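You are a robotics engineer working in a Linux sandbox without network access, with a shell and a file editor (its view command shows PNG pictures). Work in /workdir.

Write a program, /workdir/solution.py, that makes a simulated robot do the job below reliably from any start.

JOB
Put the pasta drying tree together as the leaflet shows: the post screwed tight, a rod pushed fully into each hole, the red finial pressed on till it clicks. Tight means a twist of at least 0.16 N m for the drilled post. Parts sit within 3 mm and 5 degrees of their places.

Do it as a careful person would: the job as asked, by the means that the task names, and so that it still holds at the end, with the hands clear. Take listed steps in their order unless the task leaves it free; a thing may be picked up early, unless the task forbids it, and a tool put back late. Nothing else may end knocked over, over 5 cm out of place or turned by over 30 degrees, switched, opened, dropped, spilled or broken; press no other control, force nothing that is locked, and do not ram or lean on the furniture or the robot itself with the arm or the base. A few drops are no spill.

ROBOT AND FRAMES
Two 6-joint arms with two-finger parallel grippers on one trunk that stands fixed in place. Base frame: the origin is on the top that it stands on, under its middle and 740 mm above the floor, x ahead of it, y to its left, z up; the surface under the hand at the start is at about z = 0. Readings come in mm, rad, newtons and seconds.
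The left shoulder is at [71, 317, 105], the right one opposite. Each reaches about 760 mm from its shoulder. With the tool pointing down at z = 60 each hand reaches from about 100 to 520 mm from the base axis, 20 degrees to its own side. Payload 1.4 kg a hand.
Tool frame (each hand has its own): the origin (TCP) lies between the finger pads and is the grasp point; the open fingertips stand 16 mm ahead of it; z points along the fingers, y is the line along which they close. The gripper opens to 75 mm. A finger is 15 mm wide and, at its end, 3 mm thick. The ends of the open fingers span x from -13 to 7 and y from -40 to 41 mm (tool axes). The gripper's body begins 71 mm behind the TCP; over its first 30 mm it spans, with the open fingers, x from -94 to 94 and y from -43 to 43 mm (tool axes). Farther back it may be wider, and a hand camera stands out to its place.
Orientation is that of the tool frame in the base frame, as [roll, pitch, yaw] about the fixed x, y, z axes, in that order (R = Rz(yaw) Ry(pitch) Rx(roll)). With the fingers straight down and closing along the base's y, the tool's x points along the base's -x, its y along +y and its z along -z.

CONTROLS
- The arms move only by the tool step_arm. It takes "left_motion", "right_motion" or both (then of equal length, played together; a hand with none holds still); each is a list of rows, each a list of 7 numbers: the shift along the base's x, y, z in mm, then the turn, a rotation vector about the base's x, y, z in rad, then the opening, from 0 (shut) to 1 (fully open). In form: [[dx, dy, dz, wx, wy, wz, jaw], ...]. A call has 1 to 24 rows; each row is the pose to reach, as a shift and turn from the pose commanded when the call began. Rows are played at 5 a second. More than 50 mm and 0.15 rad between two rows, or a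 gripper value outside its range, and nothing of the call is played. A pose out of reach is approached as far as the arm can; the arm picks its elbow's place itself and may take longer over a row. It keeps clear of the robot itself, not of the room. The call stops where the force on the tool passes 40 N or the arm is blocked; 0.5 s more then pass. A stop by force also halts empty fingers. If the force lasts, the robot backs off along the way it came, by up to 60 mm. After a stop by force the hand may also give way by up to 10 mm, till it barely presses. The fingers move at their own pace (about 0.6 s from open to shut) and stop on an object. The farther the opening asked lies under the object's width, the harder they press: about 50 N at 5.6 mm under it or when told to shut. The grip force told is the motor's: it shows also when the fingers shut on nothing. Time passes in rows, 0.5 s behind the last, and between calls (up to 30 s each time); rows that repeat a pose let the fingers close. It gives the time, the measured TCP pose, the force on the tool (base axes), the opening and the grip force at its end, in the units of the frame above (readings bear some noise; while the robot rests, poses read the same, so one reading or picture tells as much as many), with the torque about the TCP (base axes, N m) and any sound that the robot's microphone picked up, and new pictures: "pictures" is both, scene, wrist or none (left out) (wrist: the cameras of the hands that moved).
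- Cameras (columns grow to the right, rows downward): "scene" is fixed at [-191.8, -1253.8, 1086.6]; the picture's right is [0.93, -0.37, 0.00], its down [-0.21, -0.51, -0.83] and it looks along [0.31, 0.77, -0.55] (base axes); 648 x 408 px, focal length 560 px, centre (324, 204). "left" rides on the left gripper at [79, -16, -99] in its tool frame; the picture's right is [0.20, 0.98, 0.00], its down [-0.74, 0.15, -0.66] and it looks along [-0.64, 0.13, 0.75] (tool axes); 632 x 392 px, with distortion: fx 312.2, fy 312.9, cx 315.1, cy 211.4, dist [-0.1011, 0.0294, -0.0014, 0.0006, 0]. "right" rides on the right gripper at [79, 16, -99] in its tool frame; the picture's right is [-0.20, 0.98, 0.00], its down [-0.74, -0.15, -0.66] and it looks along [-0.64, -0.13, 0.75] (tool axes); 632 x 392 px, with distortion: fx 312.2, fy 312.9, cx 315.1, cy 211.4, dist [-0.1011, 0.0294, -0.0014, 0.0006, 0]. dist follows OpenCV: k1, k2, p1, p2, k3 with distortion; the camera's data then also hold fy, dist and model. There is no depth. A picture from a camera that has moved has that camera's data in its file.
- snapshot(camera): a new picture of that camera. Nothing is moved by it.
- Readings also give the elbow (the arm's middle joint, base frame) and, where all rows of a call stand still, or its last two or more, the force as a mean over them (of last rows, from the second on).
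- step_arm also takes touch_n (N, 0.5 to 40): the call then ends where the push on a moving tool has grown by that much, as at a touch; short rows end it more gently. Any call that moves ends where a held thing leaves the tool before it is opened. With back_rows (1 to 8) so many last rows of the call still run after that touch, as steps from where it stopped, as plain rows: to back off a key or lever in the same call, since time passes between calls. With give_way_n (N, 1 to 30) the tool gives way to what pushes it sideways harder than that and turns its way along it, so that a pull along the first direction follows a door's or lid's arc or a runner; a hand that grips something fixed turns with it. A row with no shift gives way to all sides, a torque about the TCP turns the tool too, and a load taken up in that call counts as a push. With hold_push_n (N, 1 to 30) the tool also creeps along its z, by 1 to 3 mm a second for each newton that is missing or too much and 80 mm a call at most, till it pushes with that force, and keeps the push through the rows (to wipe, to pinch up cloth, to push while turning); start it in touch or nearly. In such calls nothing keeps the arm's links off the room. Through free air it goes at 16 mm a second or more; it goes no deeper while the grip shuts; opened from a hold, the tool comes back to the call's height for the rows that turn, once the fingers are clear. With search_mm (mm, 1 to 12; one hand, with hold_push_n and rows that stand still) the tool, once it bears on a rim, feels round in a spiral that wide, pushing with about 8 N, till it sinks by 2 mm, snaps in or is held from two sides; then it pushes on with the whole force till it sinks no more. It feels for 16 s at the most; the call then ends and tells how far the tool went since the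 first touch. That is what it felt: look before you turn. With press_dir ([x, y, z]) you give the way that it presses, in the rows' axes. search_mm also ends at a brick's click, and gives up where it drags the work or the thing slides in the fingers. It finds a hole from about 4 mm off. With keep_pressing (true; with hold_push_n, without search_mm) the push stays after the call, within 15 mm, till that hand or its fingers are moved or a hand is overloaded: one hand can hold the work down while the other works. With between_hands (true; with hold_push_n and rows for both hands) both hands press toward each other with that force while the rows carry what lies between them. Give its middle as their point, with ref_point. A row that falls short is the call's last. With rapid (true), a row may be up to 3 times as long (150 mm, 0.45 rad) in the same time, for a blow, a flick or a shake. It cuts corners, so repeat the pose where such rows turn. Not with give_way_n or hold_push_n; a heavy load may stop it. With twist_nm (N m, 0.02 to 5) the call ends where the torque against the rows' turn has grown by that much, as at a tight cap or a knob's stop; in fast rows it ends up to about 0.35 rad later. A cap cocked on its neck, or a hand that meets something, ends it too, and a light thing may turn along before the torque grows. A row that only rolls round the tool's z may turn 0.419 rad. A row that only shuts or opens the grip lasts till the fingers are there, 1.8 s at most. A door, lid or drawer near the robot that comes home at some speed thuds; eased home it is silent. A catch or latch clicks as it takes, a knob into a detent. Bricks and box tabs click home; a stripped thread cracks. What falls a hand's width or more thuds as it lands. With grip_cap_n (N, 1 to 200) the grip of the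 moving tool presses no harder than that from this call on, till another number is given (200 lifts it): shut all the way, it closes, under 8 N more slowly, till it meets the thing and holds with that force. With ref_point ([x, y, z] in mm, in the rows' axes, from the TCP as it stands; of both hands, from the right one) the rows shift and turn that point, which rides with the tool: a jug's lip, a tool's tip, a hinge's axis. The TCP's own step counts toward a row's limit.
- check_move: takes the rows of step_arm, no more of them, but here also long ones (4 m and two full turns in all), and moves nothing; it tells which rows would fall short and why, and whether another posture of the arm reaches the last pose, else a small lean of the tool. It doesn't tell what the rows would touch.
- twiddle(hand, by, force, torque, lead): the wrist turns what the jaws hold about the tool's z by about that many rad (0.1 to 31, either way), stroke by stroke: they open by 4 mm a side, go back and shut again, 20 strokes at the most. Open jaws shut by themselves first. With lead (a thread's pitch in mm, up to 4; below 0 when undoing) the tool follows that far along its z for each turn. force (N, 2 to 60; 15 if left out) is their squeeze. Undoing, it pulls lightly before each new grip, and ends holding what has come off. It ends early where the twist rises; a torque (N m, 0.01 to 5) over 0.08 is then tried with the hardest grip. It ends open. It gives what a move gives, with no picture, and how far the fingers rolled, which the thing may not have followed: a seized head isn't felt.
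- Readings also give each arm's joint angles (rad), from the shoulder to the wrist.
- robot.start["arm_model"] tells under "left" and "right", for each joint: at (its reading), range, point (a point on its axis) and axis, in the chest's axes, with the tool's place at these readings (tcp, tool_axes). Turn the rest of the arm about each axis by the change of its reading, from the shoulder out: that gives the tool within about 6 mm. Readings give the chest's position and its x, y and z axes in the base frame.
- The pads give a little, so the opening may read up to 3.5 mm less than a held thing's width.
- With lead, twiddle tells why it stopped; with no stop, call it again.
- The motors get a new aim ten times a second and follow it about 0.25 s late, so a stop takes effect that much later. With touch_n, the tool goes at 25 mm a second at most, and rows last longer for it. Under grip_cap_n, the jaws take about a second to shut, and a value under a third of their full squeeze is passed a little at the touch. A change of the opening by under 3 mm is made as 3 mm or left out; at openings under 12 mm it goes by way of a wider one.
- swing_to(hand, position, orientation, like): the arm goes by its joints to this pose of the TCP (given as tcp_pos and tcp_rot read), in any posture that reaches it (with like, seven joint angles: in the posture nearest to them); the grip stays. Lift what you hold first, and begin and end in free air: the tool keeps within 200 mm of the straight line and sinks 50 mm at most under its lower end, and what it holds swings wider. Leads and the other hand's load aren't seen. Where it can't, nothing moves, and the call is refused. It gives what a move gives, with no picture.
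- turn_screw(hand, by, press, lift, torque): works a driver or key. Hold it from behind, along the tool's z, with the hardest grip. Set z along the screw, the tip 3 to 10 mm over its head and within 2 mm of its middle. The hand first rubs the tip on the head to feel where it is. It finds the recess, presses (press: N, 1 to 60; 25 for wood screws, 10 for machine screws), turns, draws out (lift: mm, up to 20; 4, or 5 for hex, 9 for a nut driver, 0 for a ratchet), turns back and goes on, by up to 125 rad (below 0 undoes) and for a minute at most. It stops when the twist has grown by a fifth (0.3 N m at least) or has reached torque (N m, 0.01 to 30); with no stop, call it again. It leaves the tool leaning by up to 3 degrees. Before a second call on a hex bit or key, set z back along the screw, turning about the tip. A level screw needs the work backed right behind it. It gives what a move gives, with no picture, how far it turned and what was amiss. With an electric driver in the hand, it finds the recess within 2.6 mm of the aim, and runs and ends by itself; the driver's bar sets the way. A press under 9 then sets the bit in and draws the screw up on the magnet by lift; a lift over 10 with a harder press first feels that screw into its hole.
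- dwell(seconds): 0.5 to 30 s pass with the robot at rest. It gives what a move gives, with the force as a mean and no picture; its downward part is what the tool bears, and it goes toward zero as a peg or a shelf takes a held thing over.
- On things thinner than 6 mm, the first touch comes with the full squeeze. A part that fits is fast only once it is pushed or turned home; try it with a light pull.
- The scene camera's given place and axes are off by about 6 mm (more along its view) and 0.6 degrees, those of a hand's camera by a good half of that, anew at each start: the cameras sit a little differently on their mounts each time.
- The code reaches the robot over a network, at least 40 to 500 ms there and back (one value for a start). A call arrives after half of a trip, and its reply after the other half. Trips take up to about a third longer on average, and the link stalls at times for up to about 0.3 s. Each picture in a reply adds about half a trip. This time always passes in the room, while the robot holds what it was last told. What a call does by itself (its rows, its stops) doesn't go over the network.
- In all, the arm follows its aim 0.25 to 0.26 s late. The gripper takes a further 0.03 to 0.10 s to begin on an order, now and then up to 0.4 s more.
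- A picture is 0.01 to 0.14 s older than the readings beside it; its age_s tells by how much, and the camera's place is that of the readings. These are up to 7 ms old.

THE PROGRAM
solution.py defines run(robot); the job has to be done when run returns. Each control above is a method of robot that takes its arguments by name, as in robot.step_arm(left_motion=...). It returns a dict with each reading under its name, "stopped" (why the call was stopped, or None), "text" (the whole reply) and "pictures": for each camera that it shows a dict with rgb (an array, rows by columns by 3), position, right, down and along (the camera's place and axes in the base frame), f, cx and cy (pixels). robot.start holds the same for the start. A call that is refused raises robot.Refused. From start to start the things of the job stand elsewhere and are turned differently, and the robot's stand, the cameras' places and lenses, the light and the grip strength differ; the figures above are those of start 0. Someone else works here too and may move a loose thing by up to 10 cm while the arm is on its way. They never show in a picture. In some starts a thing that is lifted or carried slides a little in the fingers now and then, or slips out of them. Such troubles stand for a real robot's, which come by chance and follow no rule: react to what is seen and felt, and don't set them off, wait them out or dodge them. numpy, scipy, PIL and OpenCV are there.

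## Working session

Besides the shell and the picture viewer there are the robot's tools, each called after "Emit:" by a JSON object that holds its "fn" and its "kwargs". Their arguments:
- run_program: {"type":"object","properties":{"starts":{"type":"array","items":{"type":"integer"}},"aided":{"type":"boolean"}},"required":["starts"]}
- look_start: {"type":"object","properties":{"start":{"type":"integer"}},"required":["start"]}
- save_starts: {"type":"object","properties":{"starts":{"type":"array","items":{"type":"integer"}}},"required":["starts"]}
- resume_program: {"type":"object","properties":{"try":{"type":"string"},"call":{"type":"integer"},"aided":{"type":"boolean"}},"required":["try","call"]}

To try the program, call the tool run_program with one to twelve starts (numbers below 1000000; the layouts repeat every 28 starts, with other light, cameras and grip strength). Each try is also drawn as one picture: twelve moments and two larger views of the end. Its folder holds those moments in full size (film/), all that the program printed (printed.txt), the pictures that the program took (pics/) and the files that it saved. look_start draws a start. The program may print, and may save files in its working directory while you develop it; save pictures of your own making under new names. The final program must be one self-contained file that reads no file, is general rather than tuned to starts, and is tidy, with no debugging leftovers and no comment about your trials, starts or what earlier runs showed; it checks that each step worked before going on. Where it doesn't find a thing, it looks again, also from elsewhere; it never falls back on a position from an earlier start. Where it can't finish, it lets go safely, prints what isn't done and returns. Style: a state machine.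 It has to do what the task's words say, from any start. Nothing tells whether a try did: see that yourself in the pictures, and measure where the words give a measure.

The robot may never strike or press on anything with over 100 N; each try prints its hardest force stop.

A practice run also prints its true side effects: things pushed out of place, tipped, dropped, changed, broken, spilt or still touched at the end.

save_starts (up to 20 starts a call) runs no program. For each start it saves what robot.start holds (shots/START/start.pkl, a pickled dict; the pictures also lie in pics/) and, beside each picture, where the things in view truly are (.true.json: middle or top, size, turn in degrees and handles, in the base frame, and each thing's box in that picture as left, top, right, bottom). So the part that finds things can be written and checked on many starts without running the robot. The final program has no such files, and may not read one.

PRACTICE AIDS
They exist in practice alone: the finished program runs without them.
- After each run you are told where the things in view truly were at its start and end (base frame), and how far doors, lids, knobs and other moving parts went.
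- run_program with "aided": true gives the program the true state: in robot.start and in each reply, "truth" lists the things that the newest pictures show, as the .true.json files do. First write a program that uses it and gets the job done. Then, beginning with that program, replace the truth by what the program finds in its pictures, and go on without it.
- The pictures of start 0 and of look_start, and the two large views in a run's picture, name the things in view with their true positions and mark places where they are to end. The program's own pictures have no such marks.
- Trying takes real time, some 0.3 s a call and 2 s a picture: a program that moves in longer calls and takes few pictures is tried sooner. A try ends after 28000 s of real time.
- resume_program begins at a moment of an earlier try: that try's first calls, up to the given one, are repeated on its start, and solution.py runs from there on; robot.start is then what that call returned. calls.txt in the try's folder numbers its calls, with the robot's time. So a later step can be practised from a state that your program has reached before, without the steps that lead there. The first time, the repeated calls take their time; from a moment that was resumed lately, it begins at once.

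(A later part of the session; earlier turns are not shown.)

```bash
cd /workdir && wc -l src/*.py && cat src/i_job.py
```

```text
   212 src/a_geom.py
   286 src/b_model.py
   232 src/c_motion.py
    35 src/d_survey.py
   603 src/e_vision.py
   164 src/f_world.py
   282 src/g_hands.py
   201 src/h_tree.py
   554 src/i_job.py
  2569 total


# -------------------------------------------------------------------- the job

SITE_NEAR, SITE_FAR = np.array([325.0, 100.0]), np.array([370.0, 170.0])
THREAD_TURN, FREE_DEPTH, PATIENCE, MOST_STEPS = 1100 * DEG, 4.0, 7, 300


def foot_capsules(T):
    return [moved_capsule(T, capsule([x, -y, -12], [x, y, -12], 12))
            for x, y in (FOOT_RADIUS - 10) * ring(20)[:10, :2]]


class Job(TreeWork):
    """The state machine: each state is a method that returns the next state."""

    def __init__(self, robot):
        super().__init__(robot)
        self.foot = self.site = self.finial = self.around = self.entry = self.needed = None
        self.rods, self.last_seen = [], np.array([330.0, 0, 0])
        self.standing = self.retightened = self.clicked = False
        self.screwed = self.allowed = 0.0
        self.setbacks = collections.Counter()

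    def neighbours(self):
        things = [c for rod in self.rods for c in ROD.capsules(rod)] + foot_capsules(self.post if self.standing else self.foot)
        return things + ([] if self.finial is None else FINIAL.capsules(self.finial))

    def downward(self, T):
        """The way around a lying cylinder that points down."""
        return heading(-self.world.up @ T[:3, :3])

    def best_rods(self, views):
        rods = sorted(find_rods(views), key=lambda rod: -rod.share)
        return [rod.T for rod in rods[:HOLES - self.filled]]

    def survey(self):
        shots = survey(self.rig)
        sightings, spots = calibrate({hand: arm.model for hand, arm in self.arms.items()}, shots)
        if sightings.min() < 100:
            raise Trouble("the cameras show too little to measure the arms by")
        self.rig.take(self.rig.reply)
        views, world = [shot[3] for shot in shots], self.world
        world.up = upright(views)
        self.foot = (find_foot(views) or self.search(find_foot, self.last_seen)).T
        world.base = self.foot[:3, 3] - FOOT_HEIGHT * world.up
        world.clutter = clutter_spheres(spots, world.height(spots))
        post, ball = find_lying_post(views), find_ball(views)
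        self.post, self.finial, self.rods = post and post.T, ball and ball.T, self.best_rods(views)
        #: say('  found', post is not None, ball is not None, len(self.rods), sightings)
        return self.fetch_post

    def next_task(self):
        """The state that follows from how far the job has come."""
        if not self.standing:
            return self.set_post if self.carrier(POST) else self.fetch_post
        if not self.tight:
            return self.screw_post
        if self.filled < HOLES:
            return self.turn_tree if self.proud is None else self.check_rod
        if not self.retightened:
            return self.retighten
        if not self.crowned:
            return self.pass_finial if self.carrier(FINIAL) else self.fetch_finial
        return self.finish if self.clicked else self.press_finial

    # The post

    def fetch_post(self):
        if self.post is None:
            self.post = self.search(find_lying_post, self.last_seen).T
        T, self.post, self.last_seen = self.post, None, apply(self.post, EZ * 150)
        self.world.things["loose post"] = POST.capsules(T)
        grasps = [Grasp(abs(along - 150) / 60 + abs(lean) + abs(pitch - 0.1),
                        crosswise(along, self.downward(T) + lean, pitch, 0), -65 * EZ, POST_JAW)
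                  for along in (120, 150, 180) for lean in (0, -0.3, 0.3, -0.6, 0.6) for pitch in (-0.1, 0.1, 0.3, 0.5)]
        plans = [(self.plan_pick(hand, POST, T, grasps, self.neighbours()), hand) for hand in HANDS]
        plans = [(grasp.cost + abs(norm(self.foot[:3, 3] - ARM_BASE[hand]) - 430) / 150, grasp, hand) for grasp, hand in plans if grasp]
        if not plans:
            raise Trouble("the post is out of reach")
        _, grasp, hand = min(plans, key=lambda plan: plan[0])
        self.pick(hand, Body(BARE_POST, T, [3, 3, 3, 0.02, 0.02, 0.1], EZ * 150), POST, grasp)
        return self.set_post

    def set_post(self):
        """Stands the post on the foot's stud."""
        hand, world, up = self.carrier(POST), self.world, self.world.up
        arm = self.arms[hand]

        def over(height, turn):
            return pose(frame_along(up) @ rot(EZ * turn), self.foot[:3, 3] + up * height) @ inv(arm.grip)

        def ease(turn):
            T = over(0, turn)
            paths = [world.approach(hand, T, back, 10, 0.1, held=NOTHING, other=NOTHING, floor=25)
                     for back in (45 * up @ T[:3, :3], POST_BACK)]
            return sum(-9 if path is None else slack(path).min() - 0.3 * abs(path[0, 4]) for path in paths)

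        def measure():
            post, foot = self.in_hand(hand), Body(FOOT, self.foot, [5, 5, 2.5, 0.005, 0.005, 0])
            fit_together([post, foot, trusted(self.look(hand)), loose(self.look(OTHER[hand]))], (12, 8, 4, 2, 1.5))
            if not foot.plain(0.5):
                self.foot = self.search(find_foot, self.foot[:3, 3]).T
                raise Trouble("the foot isn't where it was")
            if not post.plain():
                raise Trouble("the post isn't seen in the hand")
            grip = inv(arm.pose) @ post.T
            self.post = pose(self.stood_up(post.T)[:3, :3], foot.T[:3, 3])
            return shifted(self.post, up * STUD_LENGTH) @ inv(grip), up, grip[:3, 3]

        self.stand_aside(OTHER[hand])
        self.go(hand, world.reach(hand, over(40, max(np.arange(0, 360, 10) * DEG, key=ease))), floor=35)
        facing = unit(arm.pose[:2, 2])
        self.look_at(OTHER[hand], np.vstack([apply(self.foot, 70 * ring(6)), self.foot[:3, 3] + 130 * up]), 230,
                     lambda o: 2 * abs(elevation(o) - 0.5) + abs(unit(o[:2]) @ facing))
        self.enter(hand, measure, 4.5)
        self.standing, self.screwed = True, 0.0
        self.place_tree(self.post)
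        self.leave(hand, Grasp(0, None, POST_BACK, POST_JAW))
        self.holder = nearer_hand(self.post[:3, 3])
        self.pusher, mirror = OTHER[self.holder], [1, SIDE[self.holder]]
        self.site = np.clip(self.post[:2, 3] * mirror, SITE_NEAR, SITE_FAR) * mirror
        return self.screw_post

    def screw_post(self):
        """Turns the post till it drags the pressed-down foot round, which takes well over the twist asked for."""
        world, still = self.world, np.zeros(3)
        hand, (turn, (height, yaw, pitch)) = self.best_stroke(np.pi, still)
        self.stand_aside(hand)
        self.withdraw(OTHER[hand])
        for share in (0.65, 0.5, 0.35, 0.2):
            poses = [on_post(self.post, height, yaw - turn * (0.5 + t), pitch) for t in np.linspace(-share, share, 8)]
            world.things["sweep"] = [moved_capsule(T, capsule(WRIST[:3], [x, 0, -100], 55)) for T in poses for x in (-60, 65)]
            watch = world.viewpoint(OTHER[hand], apply(self.post, FOOT_RADIUS * ring(8)), 250, lambda o: 2 * abs(elevation(o) - 0.7), ["post"])
            del world.things["sweep"]
            if watch is not None:
                break
        self.go(OTHER[hand], watch, OPEN)
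        view = self.look(OTHER[hand])
        grain, press = None, 3.0
        for _ in range(30):
            post, foot = self.see_tree(view)
            before, grain = grain, foot_grain(view, foot.T, POST.capsules(post.T))
            if before is not None:
                dragged = grain_turn(before, grain)
                self.screwed += turn - dragged
                #: (V > 1 or dragged > 0.2) and say('  screwed', self.screwed / DEG, dragged / DEG, 'gap', (post.T - foot.T)[:3, 3] @ world.up, *[t[1:3] for t in last_true(self, 'post', 'foot')])
                if dragged > 25 * DEG and (self.screwed > THREAD_TURN or press > 10):
                    self.tight = True
                    return self.find_tree
                press = press + 4 if dragged > 25 * DEG else 0.0 if self.screwed > 1.6 * THREAD_TURN else press
            turn, place = self.plan_stroke(hand, np.pi, still, True) or (0, None)
            if not turn:
                raise Trouble("no room to turn the post")
            self.stroke(hand, (turn, place), press, still)
            view = self.look(OTHER[hand])
        raise Trouble("the post doesn't get tight")

    def find_tree(self):
        """Looks at the tree afresh, to learn where it stands and how its holes are turned."""
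        self.stand_aside(self.holder)
        near = heading(ARM_BASE[self.pusher] - self.post[:3, 3]) + self.world.random.normal(0, 0.15)
        views = [self.look_at(self.pusher, apply(self.post, [EZ * 0, EZ * POST_LENGTH]), 330,
                              lambda o: 2 * angle(o, level(near + side) + 0.5 * EZ), ["post", "rods"]) for side in (-0.5, 0.5)]
        foot = find_foot(views) or self.search(find_foot, self.post[:3, 3])
        self.foot, self.last_seen = foot.T, foot.T[:3, 3]
        self.place_tree(pose(self.post[:3, :3], foot.T[:3, 3]))
        if not self.tight and vote(views, apply(self.post, np.outer(range(60, 260, 10), EZ)), stained).mean() < 0.25:
            self.standing, self.post, self.world.things["post"] = False, None, []
        else:
            self.see_tree(*views, swing=np.pi * self.tight)
        return self.next_task()

    # The rods

    def turn_tree(self):
        """Slides and turns the tree till the next hole faces a way in which the arms are strong."""
        grip = inv(lengthwise(0).T)
        phases = SIDE[self.pusher] * np.arange(60, 140, 4) * DEG - self.filled * HOLE_STEP
        forces = [self.plan_push(pose(rot(EZ * phase), np.r_[self.site, self.post[2, 3]]), grip)[0] for phase in phases]
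        goal = phases[ndimage.gaussian_filter1d(forces, 2.5, mode="constant").argmax()]
        for strokes in range(8):
            left = (heading(self.post[:3, 0]) - goal + 0.5) % (2 * np.pi) - 0.5
            away = np.r_[self.site - self.post[:2, 3], 0]
            #: V > 1 and say('  left', left / DEG, away, max(forces), *[t[1:3] for t in last_true(self, 'post', 'foot')])
            if abs(left) < 0.08 and norm(away) < 14:
                break
            self.shift_tree(left, unit(away) * min(norm(away), 40))
        for hand in HANDS:
            self.withdraw(hand)
        return self.find_tree if strokes > 2 else self.pass_rod if self.carrier(ROD) else self.fetch_rod

    def fetch_rod(self):
        if not self.rods:
            self.rods = self.search(self.best_rods, self.last_seen)
        plans, rods = [], self.rods
        for (i, T), hand in itertools.product(enumerate(rods), HANDS):
            grasps = [Grasp(abs(along) / 30 + 1.5 * abs(lean) + abs(pitch),
                            end @ crosswise(along, self.downward(T @ end) + lean, pitch, 7.5), -60 * EZ, ROD_JAW)
                      for end in (np.eye(4), FLIP) for along in (0, -20, 20, -55, 55)
                      for lean in (0, -0.2, 0.2, -0.4, 0.4) for pitch in (0, -0.25, 0.25, -0.5, 0.5)]
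            self.rods = rods[:i] + rods[i + 1:]
            grasp = self.plan_pick(hand, ROD, T, grasps, self.neighbours())
            if grasp:
                plans.append((grasp.cost + 0.5 * (hand == self.pusher) + norm((T - self.post)[:3, 3]) / 1000, T, self.rods, hand, grasp))
        if not plans:
            self.rods = []
            raise Trouble("no rod is within reach")
        _, T, self.rods, hand, grasp = min(plans, key=lambda plan: plan[0])
        self.last_seen = T[:3, 3]
        self.pick(hand, Body(ROD, T, [4, 1.5, 4, 0.01, 0.04, 0]), ROD, grasp)
        return self.pass_rod

    def pass_rod(self):
        """Passes the rod from hand to hand till the pusher has it lengthwise."""
        giver, random = self.carrier(ROD), self.world.random
        grip = self.arms[giver].grip
        if giver == self.pusher and abs(grip[2, 2]) > 0.9 and grip[2, 3] > 15:
            self.arms[giver].carry(ROD, grip @ FLIP if grip[2, 2] > 0 else grip)
            return self.hold_post

        def offer():
            end = FLIP if random.random() < 0.5 else np.eye(4)
            if giver == self.holder or random.random() < 0.5:
                grasp = lengthwise(random.uniform(0, 2 * np.pi))
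            else:
                T = crosswise(random.choice([-60, 60]), random.uniform(0, 2 * np.pi), random.uniform(-0.5, 0.5), 4)
                grasp = Grasp(0.0, T, -50 * EZ, ROD_JAW)
            return grasp._replace(T=end @ grasp.T, cost=0.5 * abs((grip @ end @ grasp.T)[1, 1]))

        self.hand_over(giver, offer)
        return self.pass_rod

    def hold_post(self):
        grip = self.arms[self.pusher].grip if self.proud is None else inv(lengthwise(0, LONG_TAIL).T)
        self.allowed, place, self.around = self.plan_push(self.post, grip)
        #: V > 1 and say('  plan', self.allowed, np.array(place or 0), self.around, 'hole', heading((self.post @ hole_frame(self.filled))[:3, 2]) / DEG)
        if not self.allowed:
            raise Trouble("the next hole is out of reach")
        palm = self.world.body(self.holder, ik(self.holder, on_post(self.post, *place)), POST_JAW, NOTHING)
        if self.world.gaps(self.pusher, self.arms[self.pusher].q, other=palm, things={}, floor=0) < 25:
            self.stand_aside(self.pusher)
        self.grip_post(self.holder, *place)
        return self.start_rod if self.proud is None else self.regrip_rod

    def start_rod(self):
        """Sets the rod's tip into the mouth of the next hole."""
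        hand, k = self.pusher, self.filled
        arm, grips = self.arms[hand], []
        ready = seated_rod(k, HOLE_DEPTH) @ pose(rot(EZ * self.around))

        def measure():
            view, rod, bodies = self.look(hand), self.in_hand(hand), self.tree_bodies(0.03)
            fit_together([rod, trusted(view)], (16, 7, 3, 1.5))
            if hand not in self.rig.touching:
                grips.append(inv(arm.pose) @ rod.T)
            view.screens += ROD.capsules(rod.T)
            fit_together(bodies + [trusted(view)], (10, 6, 3, 2, 1.5, 1))
            if not (rod.plain(0.5) and bodies[0].plain()):
                raise Trouble("rod and hole aren't seen together")
            #: V > 2 and say('   tip in tool', rod_ends(grips[-1])[0], 'hole', apply(bodies[0].T, hole_mouth(k)), heading((bodies[0].T @ hole_frame(k))[:3, 2]) / DEG)
            return bodies[0].T @ ready @ inv(grips[-1]), (bodies[0].T @ ready)[:3, 2], rod_ends(grips[-1])[0]

        self.go(hand, self.world.reach(hand, self.post @ ready @ pose(p=25 * EZ) @ inv(arm.grip), 0.02), floor=35)
        aligned, out, tip = self.enter(hand, measure, FREE_DEPTH / 2)
        self.entry = aligned[:3, :3], out, tip, FREE_DEPTH
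        return self.push_rod

    def regrip_rod(self):
        """Takes a fresh grip on a rod that sticks half way, with its end close to the palm."""
        hand, grasp = self.pusher, lengthwise(self.around, LONG_TAIL)
        grasp = grasp._replace(back=grasp.back * 0.95)
        T = self.post @ seated_rod(self.filled, self.proud)
        self.go(hand, self.world.reach(hand, T @ grasp.T @ pose(p=grasp.back), 0.0), grasp.jaw, floor=35)
        T = self.see_rod(self.look(hand))[1] @ pose(p=self.proud * EZ)
        self.close_on(hand, ROD, T @ grasp.T, grasp)
        tool = self.arms[hand].pose
        self.entry = tool[:3, :3], T[:3, 2], apply(inv(tool), rod_ends(T)[0]), HOLE_DEPTH - self.proud
        self.needed += 5
        return self.push_rod

    def push_rod(self):
        """Pushes the rod home against the holder, harder and harder till it moves and then till it stops."""
        pusher, holder = self.arms[self.pusher], self.arms[self.holder]
        axes, out, tip, first = self.entry
        held, point = holder.q, apply(inv(holder.pose) @ pusher.pose, tip)
        force, depth, sliding = 8.0, first, None if self.proud is None else self.needed
        for _ in range(40):
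            goal = pose(axes, apply(holder.pose, point) - out * (depth - first) - axes @ tip)
            self.rig.lean({self.pusher: (ik(self.pusher, goal), -out * force, tip),
                           self.holder: (held, out * force * HOLDER_SHARE, point)})
            before, depth = depth, first + (apply(holder.pose, point) - apply(pusher.pose, tip)) @ out
            #: LOG.append('%.0f:%.0f' % (force, depth))
            if sliding or depth > first + 7:
                sliding, self.proud, pusher.grasp = sliding or force, max(HOLE_DEPTH - depth, 0), lengthwise(0, LONG_TAIL)
                self.needed = sliding
                pusher.carry()
            stalled = depth - before < 0.5 and (force >= self.allowed or depth > HOLE_DEPTH - 4 and force >= sliding + 4)
            if stalled or depth > HOLE_DEPTH + 10:
                break
            if depth - before < 3:
                force = min(max(force + 3, (self.needed or 0) - 3), self.allowed)
        #: say('  push', *LOG); LOG.clear()
        self.rig.relax(*HANDS)
        if not sliding:
            raise Trouble("the rod doesn't go in")
        self.let_go(self.pusher)
        self.withdraw(self.pusher)
        self.let_go(self.holder)
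        return self.check_rod

    def see_rod(self, view):
        """Fits the tree with the rod that sticks in the next hole.

        Returns the post's pose, the rod's as if it were home, and how far it stands out, if its end shows."""
        bodies, halfway = self.tree_bodies(), 14.0
        rod = Body(ROD_SIDES, self.post @ seated_rod(self.filled, halfway), [0.3, 0.3, 0, 0.03, 0.03, 0], -EZ * 74, carrier=bodies[0])
        fit_together(bodies + [rod, trusted(view)], (12, 6, 3, 2, 1.5))
        if not bodies[0].plain(0.5):
            raise Trouble("the tree isn't where it was")
        screens = view.screens + [c for body in bodies for c in body.part.capsules(body.T)]
        points, normal, offset, distinct = end_offsets(view, rod.T, 20, screens)
        slides, proud = np.arange(-60, 61), None
        if rod.plain(0.4, 10) and (distinct > 0.5).any():
            moves = (view.project(points[0] + np.outer(slides, rod.T[:3, 2])) - view.project(points[0])) @ normal[0]
            proud = halfway + np.interp(offset[0], moves, slides)
        return bodies[0].T, backed(rod.T, halfway), proud

    def check_rod(self):
        """Looks from the side at how far the rod stands out, till two looks, or one and the push, agree on whether it is home."""
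        self.place_tree(self.post)
        T = self.post @ seated_rod(self.filled, self.proud)
        told = [self.proud]
        for rise in (0.9, 0.4, 1.3, 0.7, 1.1):
            view = self.look_at(self.pusher, apply(T, np.outer([-80, 75, 90, 105], EZ)), 200,
                                lambda o: 3 * abs(o @ T[:3, 2]) + 1.5 * abs(elevation(o) - rise), ["rod", "post"])
            post, _, proud = self.see_rod(view)
            told += [] if proud is None or proud < -3.5 else [proud]
            home = np.array(told) < 2.2
            if max(home.sum(), (~home).sum()) > 1:
                break
        else:
            raise Trouble("the rod isn't seen in its hole")
        #: say('  rod', _n(self.rig), self.filled, 'needed', self.needed, 'of', self.allowed, 'proud', np.array(told), rise, [round(norm(np.array(t[1])[:2] - p[1][:2]) - 74, 1) for t in last_true(self, 'rod') for p in last_true(self, 'post') if abs(t[1][2] - 136 - 18 * self.filled) < 8])
        if home.sum() > 1:
            self.filled, self.proud = self.filled + 1, None
        else:
            self.proud = np.median(told)
            self.setback("the rod stands out")
        self.place_tree(post)
        return self.next_task() if self.proud is None else self.hold_post

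    def retighten(self):
        """Drags the pressed-down foot round once more, in case the work on the rods has eased the thread."""
        hand, plan = self.best_stroke(0.6, np.zeros(3))
        self.stand_aside(OTHER[hand])
        self.stroke(hand, plan, 3.0, np.zeros(3))
        self.retightened = True
        self.see_tree(self.look(hand), swing=0.6)
        return self.find_tree

    # The finial

    def fetch_finial(self):
        world = self.world
        if self.finial is None:
            self.finial = self.search(find_ball, self.last_seen).T
        centre, self.finial = self.finial[:3, 3], None
        hand, self.last_seen = nearer_hand(centre), centre
        near = heading(ARM_BASE[hand] - centre) + world.random.normal(0, 0.2)
        ways = [level(near + side) + 0.55 * EZ for side in (-1.3, 0, 1.3)] + [EZ]
        views = [self.look_at(hand, centre + 20 * ring(4), 150, lambda o: 3 * angle(o, way)) for way in ways]
        ball = find_ball(views)
        if ball is None:
            raise Trouble("the finial isn't where it was")
        cameras = [loose(view) for view in views[:-1]] + [trusted(views[-1])]
        fit_together([ball] + cameras, (4, 3, 2))
        T = with_collar([camera.views[0] for camera in cameras], ball.T[:3, 3]).T
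        #: say('  finial', T[:3, 3], 'tilt', angle(T[:3, 2], world.up) / DEG, last_true(self, 'finial'))
        grasps = []
        for pitch in np.arange(-180, 180, 6) * DEG:
            detour = self.plan_crown(hand, inv(on_finial(0, pitch).T)) is None
            for around, skew in itertools.product(np.arange(0, 360, 6) * DEG, np.r_[0, 0, 0, np.arange(-5, 6) * 0.3]):
                grasp = on_finial(*world.random.uniform(-3, 3, 2) * DEG + [around, pitch], skew)
                x, y, z = world.up @ (T @ grasp.T)[:3, :3]
                if z < -0.6 and abs(y) < 0.3:
                    grasps.append(grasp._replace(cost=detour + abs(x + 0.45) + 3 * abs(y) + 5 * abs(skew)))
        grasp = self.plan_pick(hand, FINIAL, T, grasps, self.neighbours())
        if grasp is None:
            if self.post[1, 3] * SIDE[hand] > 90:
                self.shift_tree(0.2, -45 * SIDE[hand] * EY)
            raise Trouble("the finial is out of reach")
        self.pick(hand, Body(FINIAL, T, [2, 2, 2, 0, 0, 0]), FINIAL, grasp)
        return self.pass_finial if abs(grasp.T[2, 1]) < 0.4 else self.put_back

    def pass_finial(self):
        """Passes the finial from hand to hand till one has it by a grip with which it can set it on."""
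        giver, random = self.carrier(FINIAL), self.world.random
        if self.plan_crown(giver, self.arms[giver].grip) is not None:
            return self.set_finial
        fitting = [pitch for pitch in np.arange(-0.6, 1, 0.1)
                   if all(self.plan_crown(OTHER[giver], inv(on_finial(0, pitch + d).T)) is not None for d in (-0.1, 0.1))]

        def offer():
            detour = not fitting or random.random() < 0.3
            pitch = random.uniform(-np.pi, np.pi) if detour else random.choice(fitting)
            return on_finial(random.choice([-1, 1]) * random.normal(np.pi / 2, 0.2), pitch)._replace(cost=3.0 * detour)

        self.hand_over(giver, offer)
        return self.pass_finial

    def set_finial(self):
        """Sets the finial on the post's peg."""
        hand, up = self.carrier(FINIAL), self.world.up
        arm, top = self.arms[hand], apply(self.post, EZ * POST_LENGTH)

        def measure():
            finial, bodies = self.in_hand(hand), self.tree_bodies()
            fit_together([finial, trusted(self.look(hand)), loose(self.look(OTHER[hand]))] + bodies, (8, 5, 3, 2, 1.5, 1))
            if not (finial.plain() and bodies[0].plain(0.55)):
                raise Trouble("finial and post aren't seen together")
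            end, axes = apply(inv(arm.pose) @ finial.T, -EZ * COLLAR_END), turn_onto(finial.T[:3, 2], up) @ arm.pose[:3, :3]
            #: say('   finial', end, angle(finial.T[:3, 2], up) / DEG, last_true(self, 'finial', 'post'))
            return pose(axes, apply(bodies[0].T, EZ * (POST_LENGTH + PEG_LENGTH)) - axes @ end), up, end

        self.stand_aside(OTHER[hand])
        self.go(hand, self.world.reach(hand, shifted(self.plan_crown(hand, arm.grip), 40 * up)))
        self.look_at(OTHER[hand], top + np.outer([-40, 12, 25, 40], up), 200,
                     lambda o: 2 * abs(elevation(o) - 0.1) + 2 * abs(o @ unit(across(arm.pose[:3, 2], up))), ["post"])
        self.enter(hand, measure, 3.0)
        self.crowned = True
        self.leave(hand, Grasp(0, None, 10 * up @ arm.pose[:3, :3] - 40 * EZ, FINIAL_JAW))
        self.withdraw(hand)
        return self.press_finial

    def see_finial(self, hand):
        """The finial's pose on the peg as this hand sees it, and how far it is from home."""
        bodies = self.tree_bodies()
        finial = Body(FINIAL, self.post @ CROWN @ pose(p=4 * EZ), [1, 1, 6, 0.05, 0.05, 0], carrier=bodies[0])
        fit_together([finial, trusted(self.look(hand)), loose(self.look(OTHER[hand]))] + bodies, (10, 6, 3, 2, 1.5, 1))
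        if bodies[0].plain(0.55) and vote([self.look(OTHER[hand])], apply(finial.T, 8 * ring(8)), red).mean() < 0.2:
            self.crowned, self.last_seen = False, self.post[:3, 3]
        if not (self.crowned and finial.plain() and bodies[0].plain(0.55)):
            raise Trouble("the finial isn't seen on the post")
        #: say('   gap', (inv(bodies[0].T @ CROWN) @ finial.T)[:3, 3], last_true(self, 'finial', 'post'))
        return finial.T, (inv(bodies[0].T @ CROWN) @ finial.T)[2, 3]

    def press_finial(self):
        """Presses on the finial with shut fingertips, harder and harder till it clicks."""
        self.place_tree(self.post)
        up, top = self.world.up, apply(self.post @ CROWN, EZ * (BALL_TOP + 4))
        most, hand, axes, tip = self.plan_press(top)
        #: say('   press', most, hand, tip)
        arm = self.arms[hand]
        self.stand_aside(OTHER[hand])
        self.go(hand, self.world.reach(hand, pose(axes, top + 25 * up - axes @ tip)), 0.0)
        self.look_at(OTHER[hand], top - np.outer([0, 35, 70], up), 200,
                     lambda o: 2 * abs(elevation(o) - 0.1) + abs(o @ unit(across(axes[:, 2], up))), ["post", "finial"])
        top = apply(self.see_finial(hand)[0], EZ * BALL_TOP)
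        arm.bias = np.zeros(6)
        self.rig.creep(hand, pose(axes, top + 3 * up - axes @ tip), up, tip)
        self.rig.touching.add(hand)
        arm.grasp = Grasp(0, None, 25 * up @ axes, 0.0)
        self.rig.press(hand, -4 * up, [-3 * up], tip)
        for force in np.linspace(5, most, 8):
            self.rig.lean({hand: (ik(hand, pose(axes, top + up * ((apply(arm.pose, tip) - top) @ up) - axes @ tip)), -force * up, tip)})
            #: say('   press', force, apply(arm.pose, tip) - top, extra(self.rig.reply))
            if "click" in self.rig.reply["text"]:
                self.clicked = True
                break
        self.rig.relax(hand)
        self.withdraw(hand)
        gap = self.see_finial(hand)[1]
        self.clicked = gap < (2.5 if self.clicked else 0.7)
        if not self.clicked:
            raise Trouble("the finial doesn't click home")
        return self.finish

    # Trouble and the end

    def setback(self, why):
        print(f"Trouble: {why}.")
        #: say('  TROUBLE', _n(self.rig), why, [(f.name, f.lineno) for f in traceback.extract_tb(getattr(why, '__traceback__', None))][1:])
        self.setbacks[self.stage()] += 1

    def stage(self):
        return self.standing, self.tight, self.filled, self.crowned

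    def step(self, state):
        try:
            state = state()
        except (Trouble, self.rig.robot.Refused) as trouble:
            self.setback(trouble)
            state = self.recover
        return self.give_up if state and self.setbacks[self.stage()] > PATIENCE else state

    def free_hands(self):
        """Eases off, lets go of what isn't carried and backs away."""
        if self.rig.touching:
            self.rig.relax(*self.rig.touching)
        for hand in (self.pusher, self.holder):
            arm = self.arms[hand]
            if arm.part and not arm.holds(arm.part):
                self.last_seen = arm.pose[:3, 3]
                self.post = None if arm.part is POST else self.post
                arm.carry()
            if arm.grasp and not arm.part:
                self.let_go(hand)
            self.withdraw(hand)
        self.rig.touching.clear()

    def put_back(self):
        """Lays down what is carried, to take it up afresh."""
        for hand, arm in self.arms.items():
            if arm.part:
                self.post = self.post if self.standing else None
                self.lay_down(hand, self.neighbours())
                self.last_seen = arm.pose[:3, 3]
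        return self.next_task()

    def recover(self):
        self.free_hands()
        for hand in list(self.rig.jolted):
            self.rig.shake_down(hand)
        if self.setbacks[self.stage()] == 4:
            self.put_back()
        return self.survey if self.foot is None else self.find_tree if self.standing else self.next_task()

    def finish(self):
        for hand in HANDS:
            self.stand_aside(hand)
        print("The tree is put together.")

    def give_up(self):
        with contextlib.suppress(Trouble, self.rig.robot.Refused):
            self.free_hands()
        for hand in HANDS:
            with contextlib.suppress(Trouble, self.rig.robot.Refused):
                if self.arms[hand].part:
                    self.lay_down(hand, self.neighbours())
                self.stand_aside(hand)
        undone = [("the post isn't screwed tight", not self.tight), (f"{HOLES - self.filled} rods aren't in", self.filled < HOLES),
                  ("the finial isn't pressed on", not self.clicked), ("the hands may not be clear", self.clicked)]
        print("Not done: " + "; ".join(text for text, true in undone if true) + ".")


def run(robot):
    job = Job(robot)
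    state = job.survey
    for _ in range(MOST_STEPS):
        state = job.step(state)
        if state is None:
            return
    job.give_up()
```

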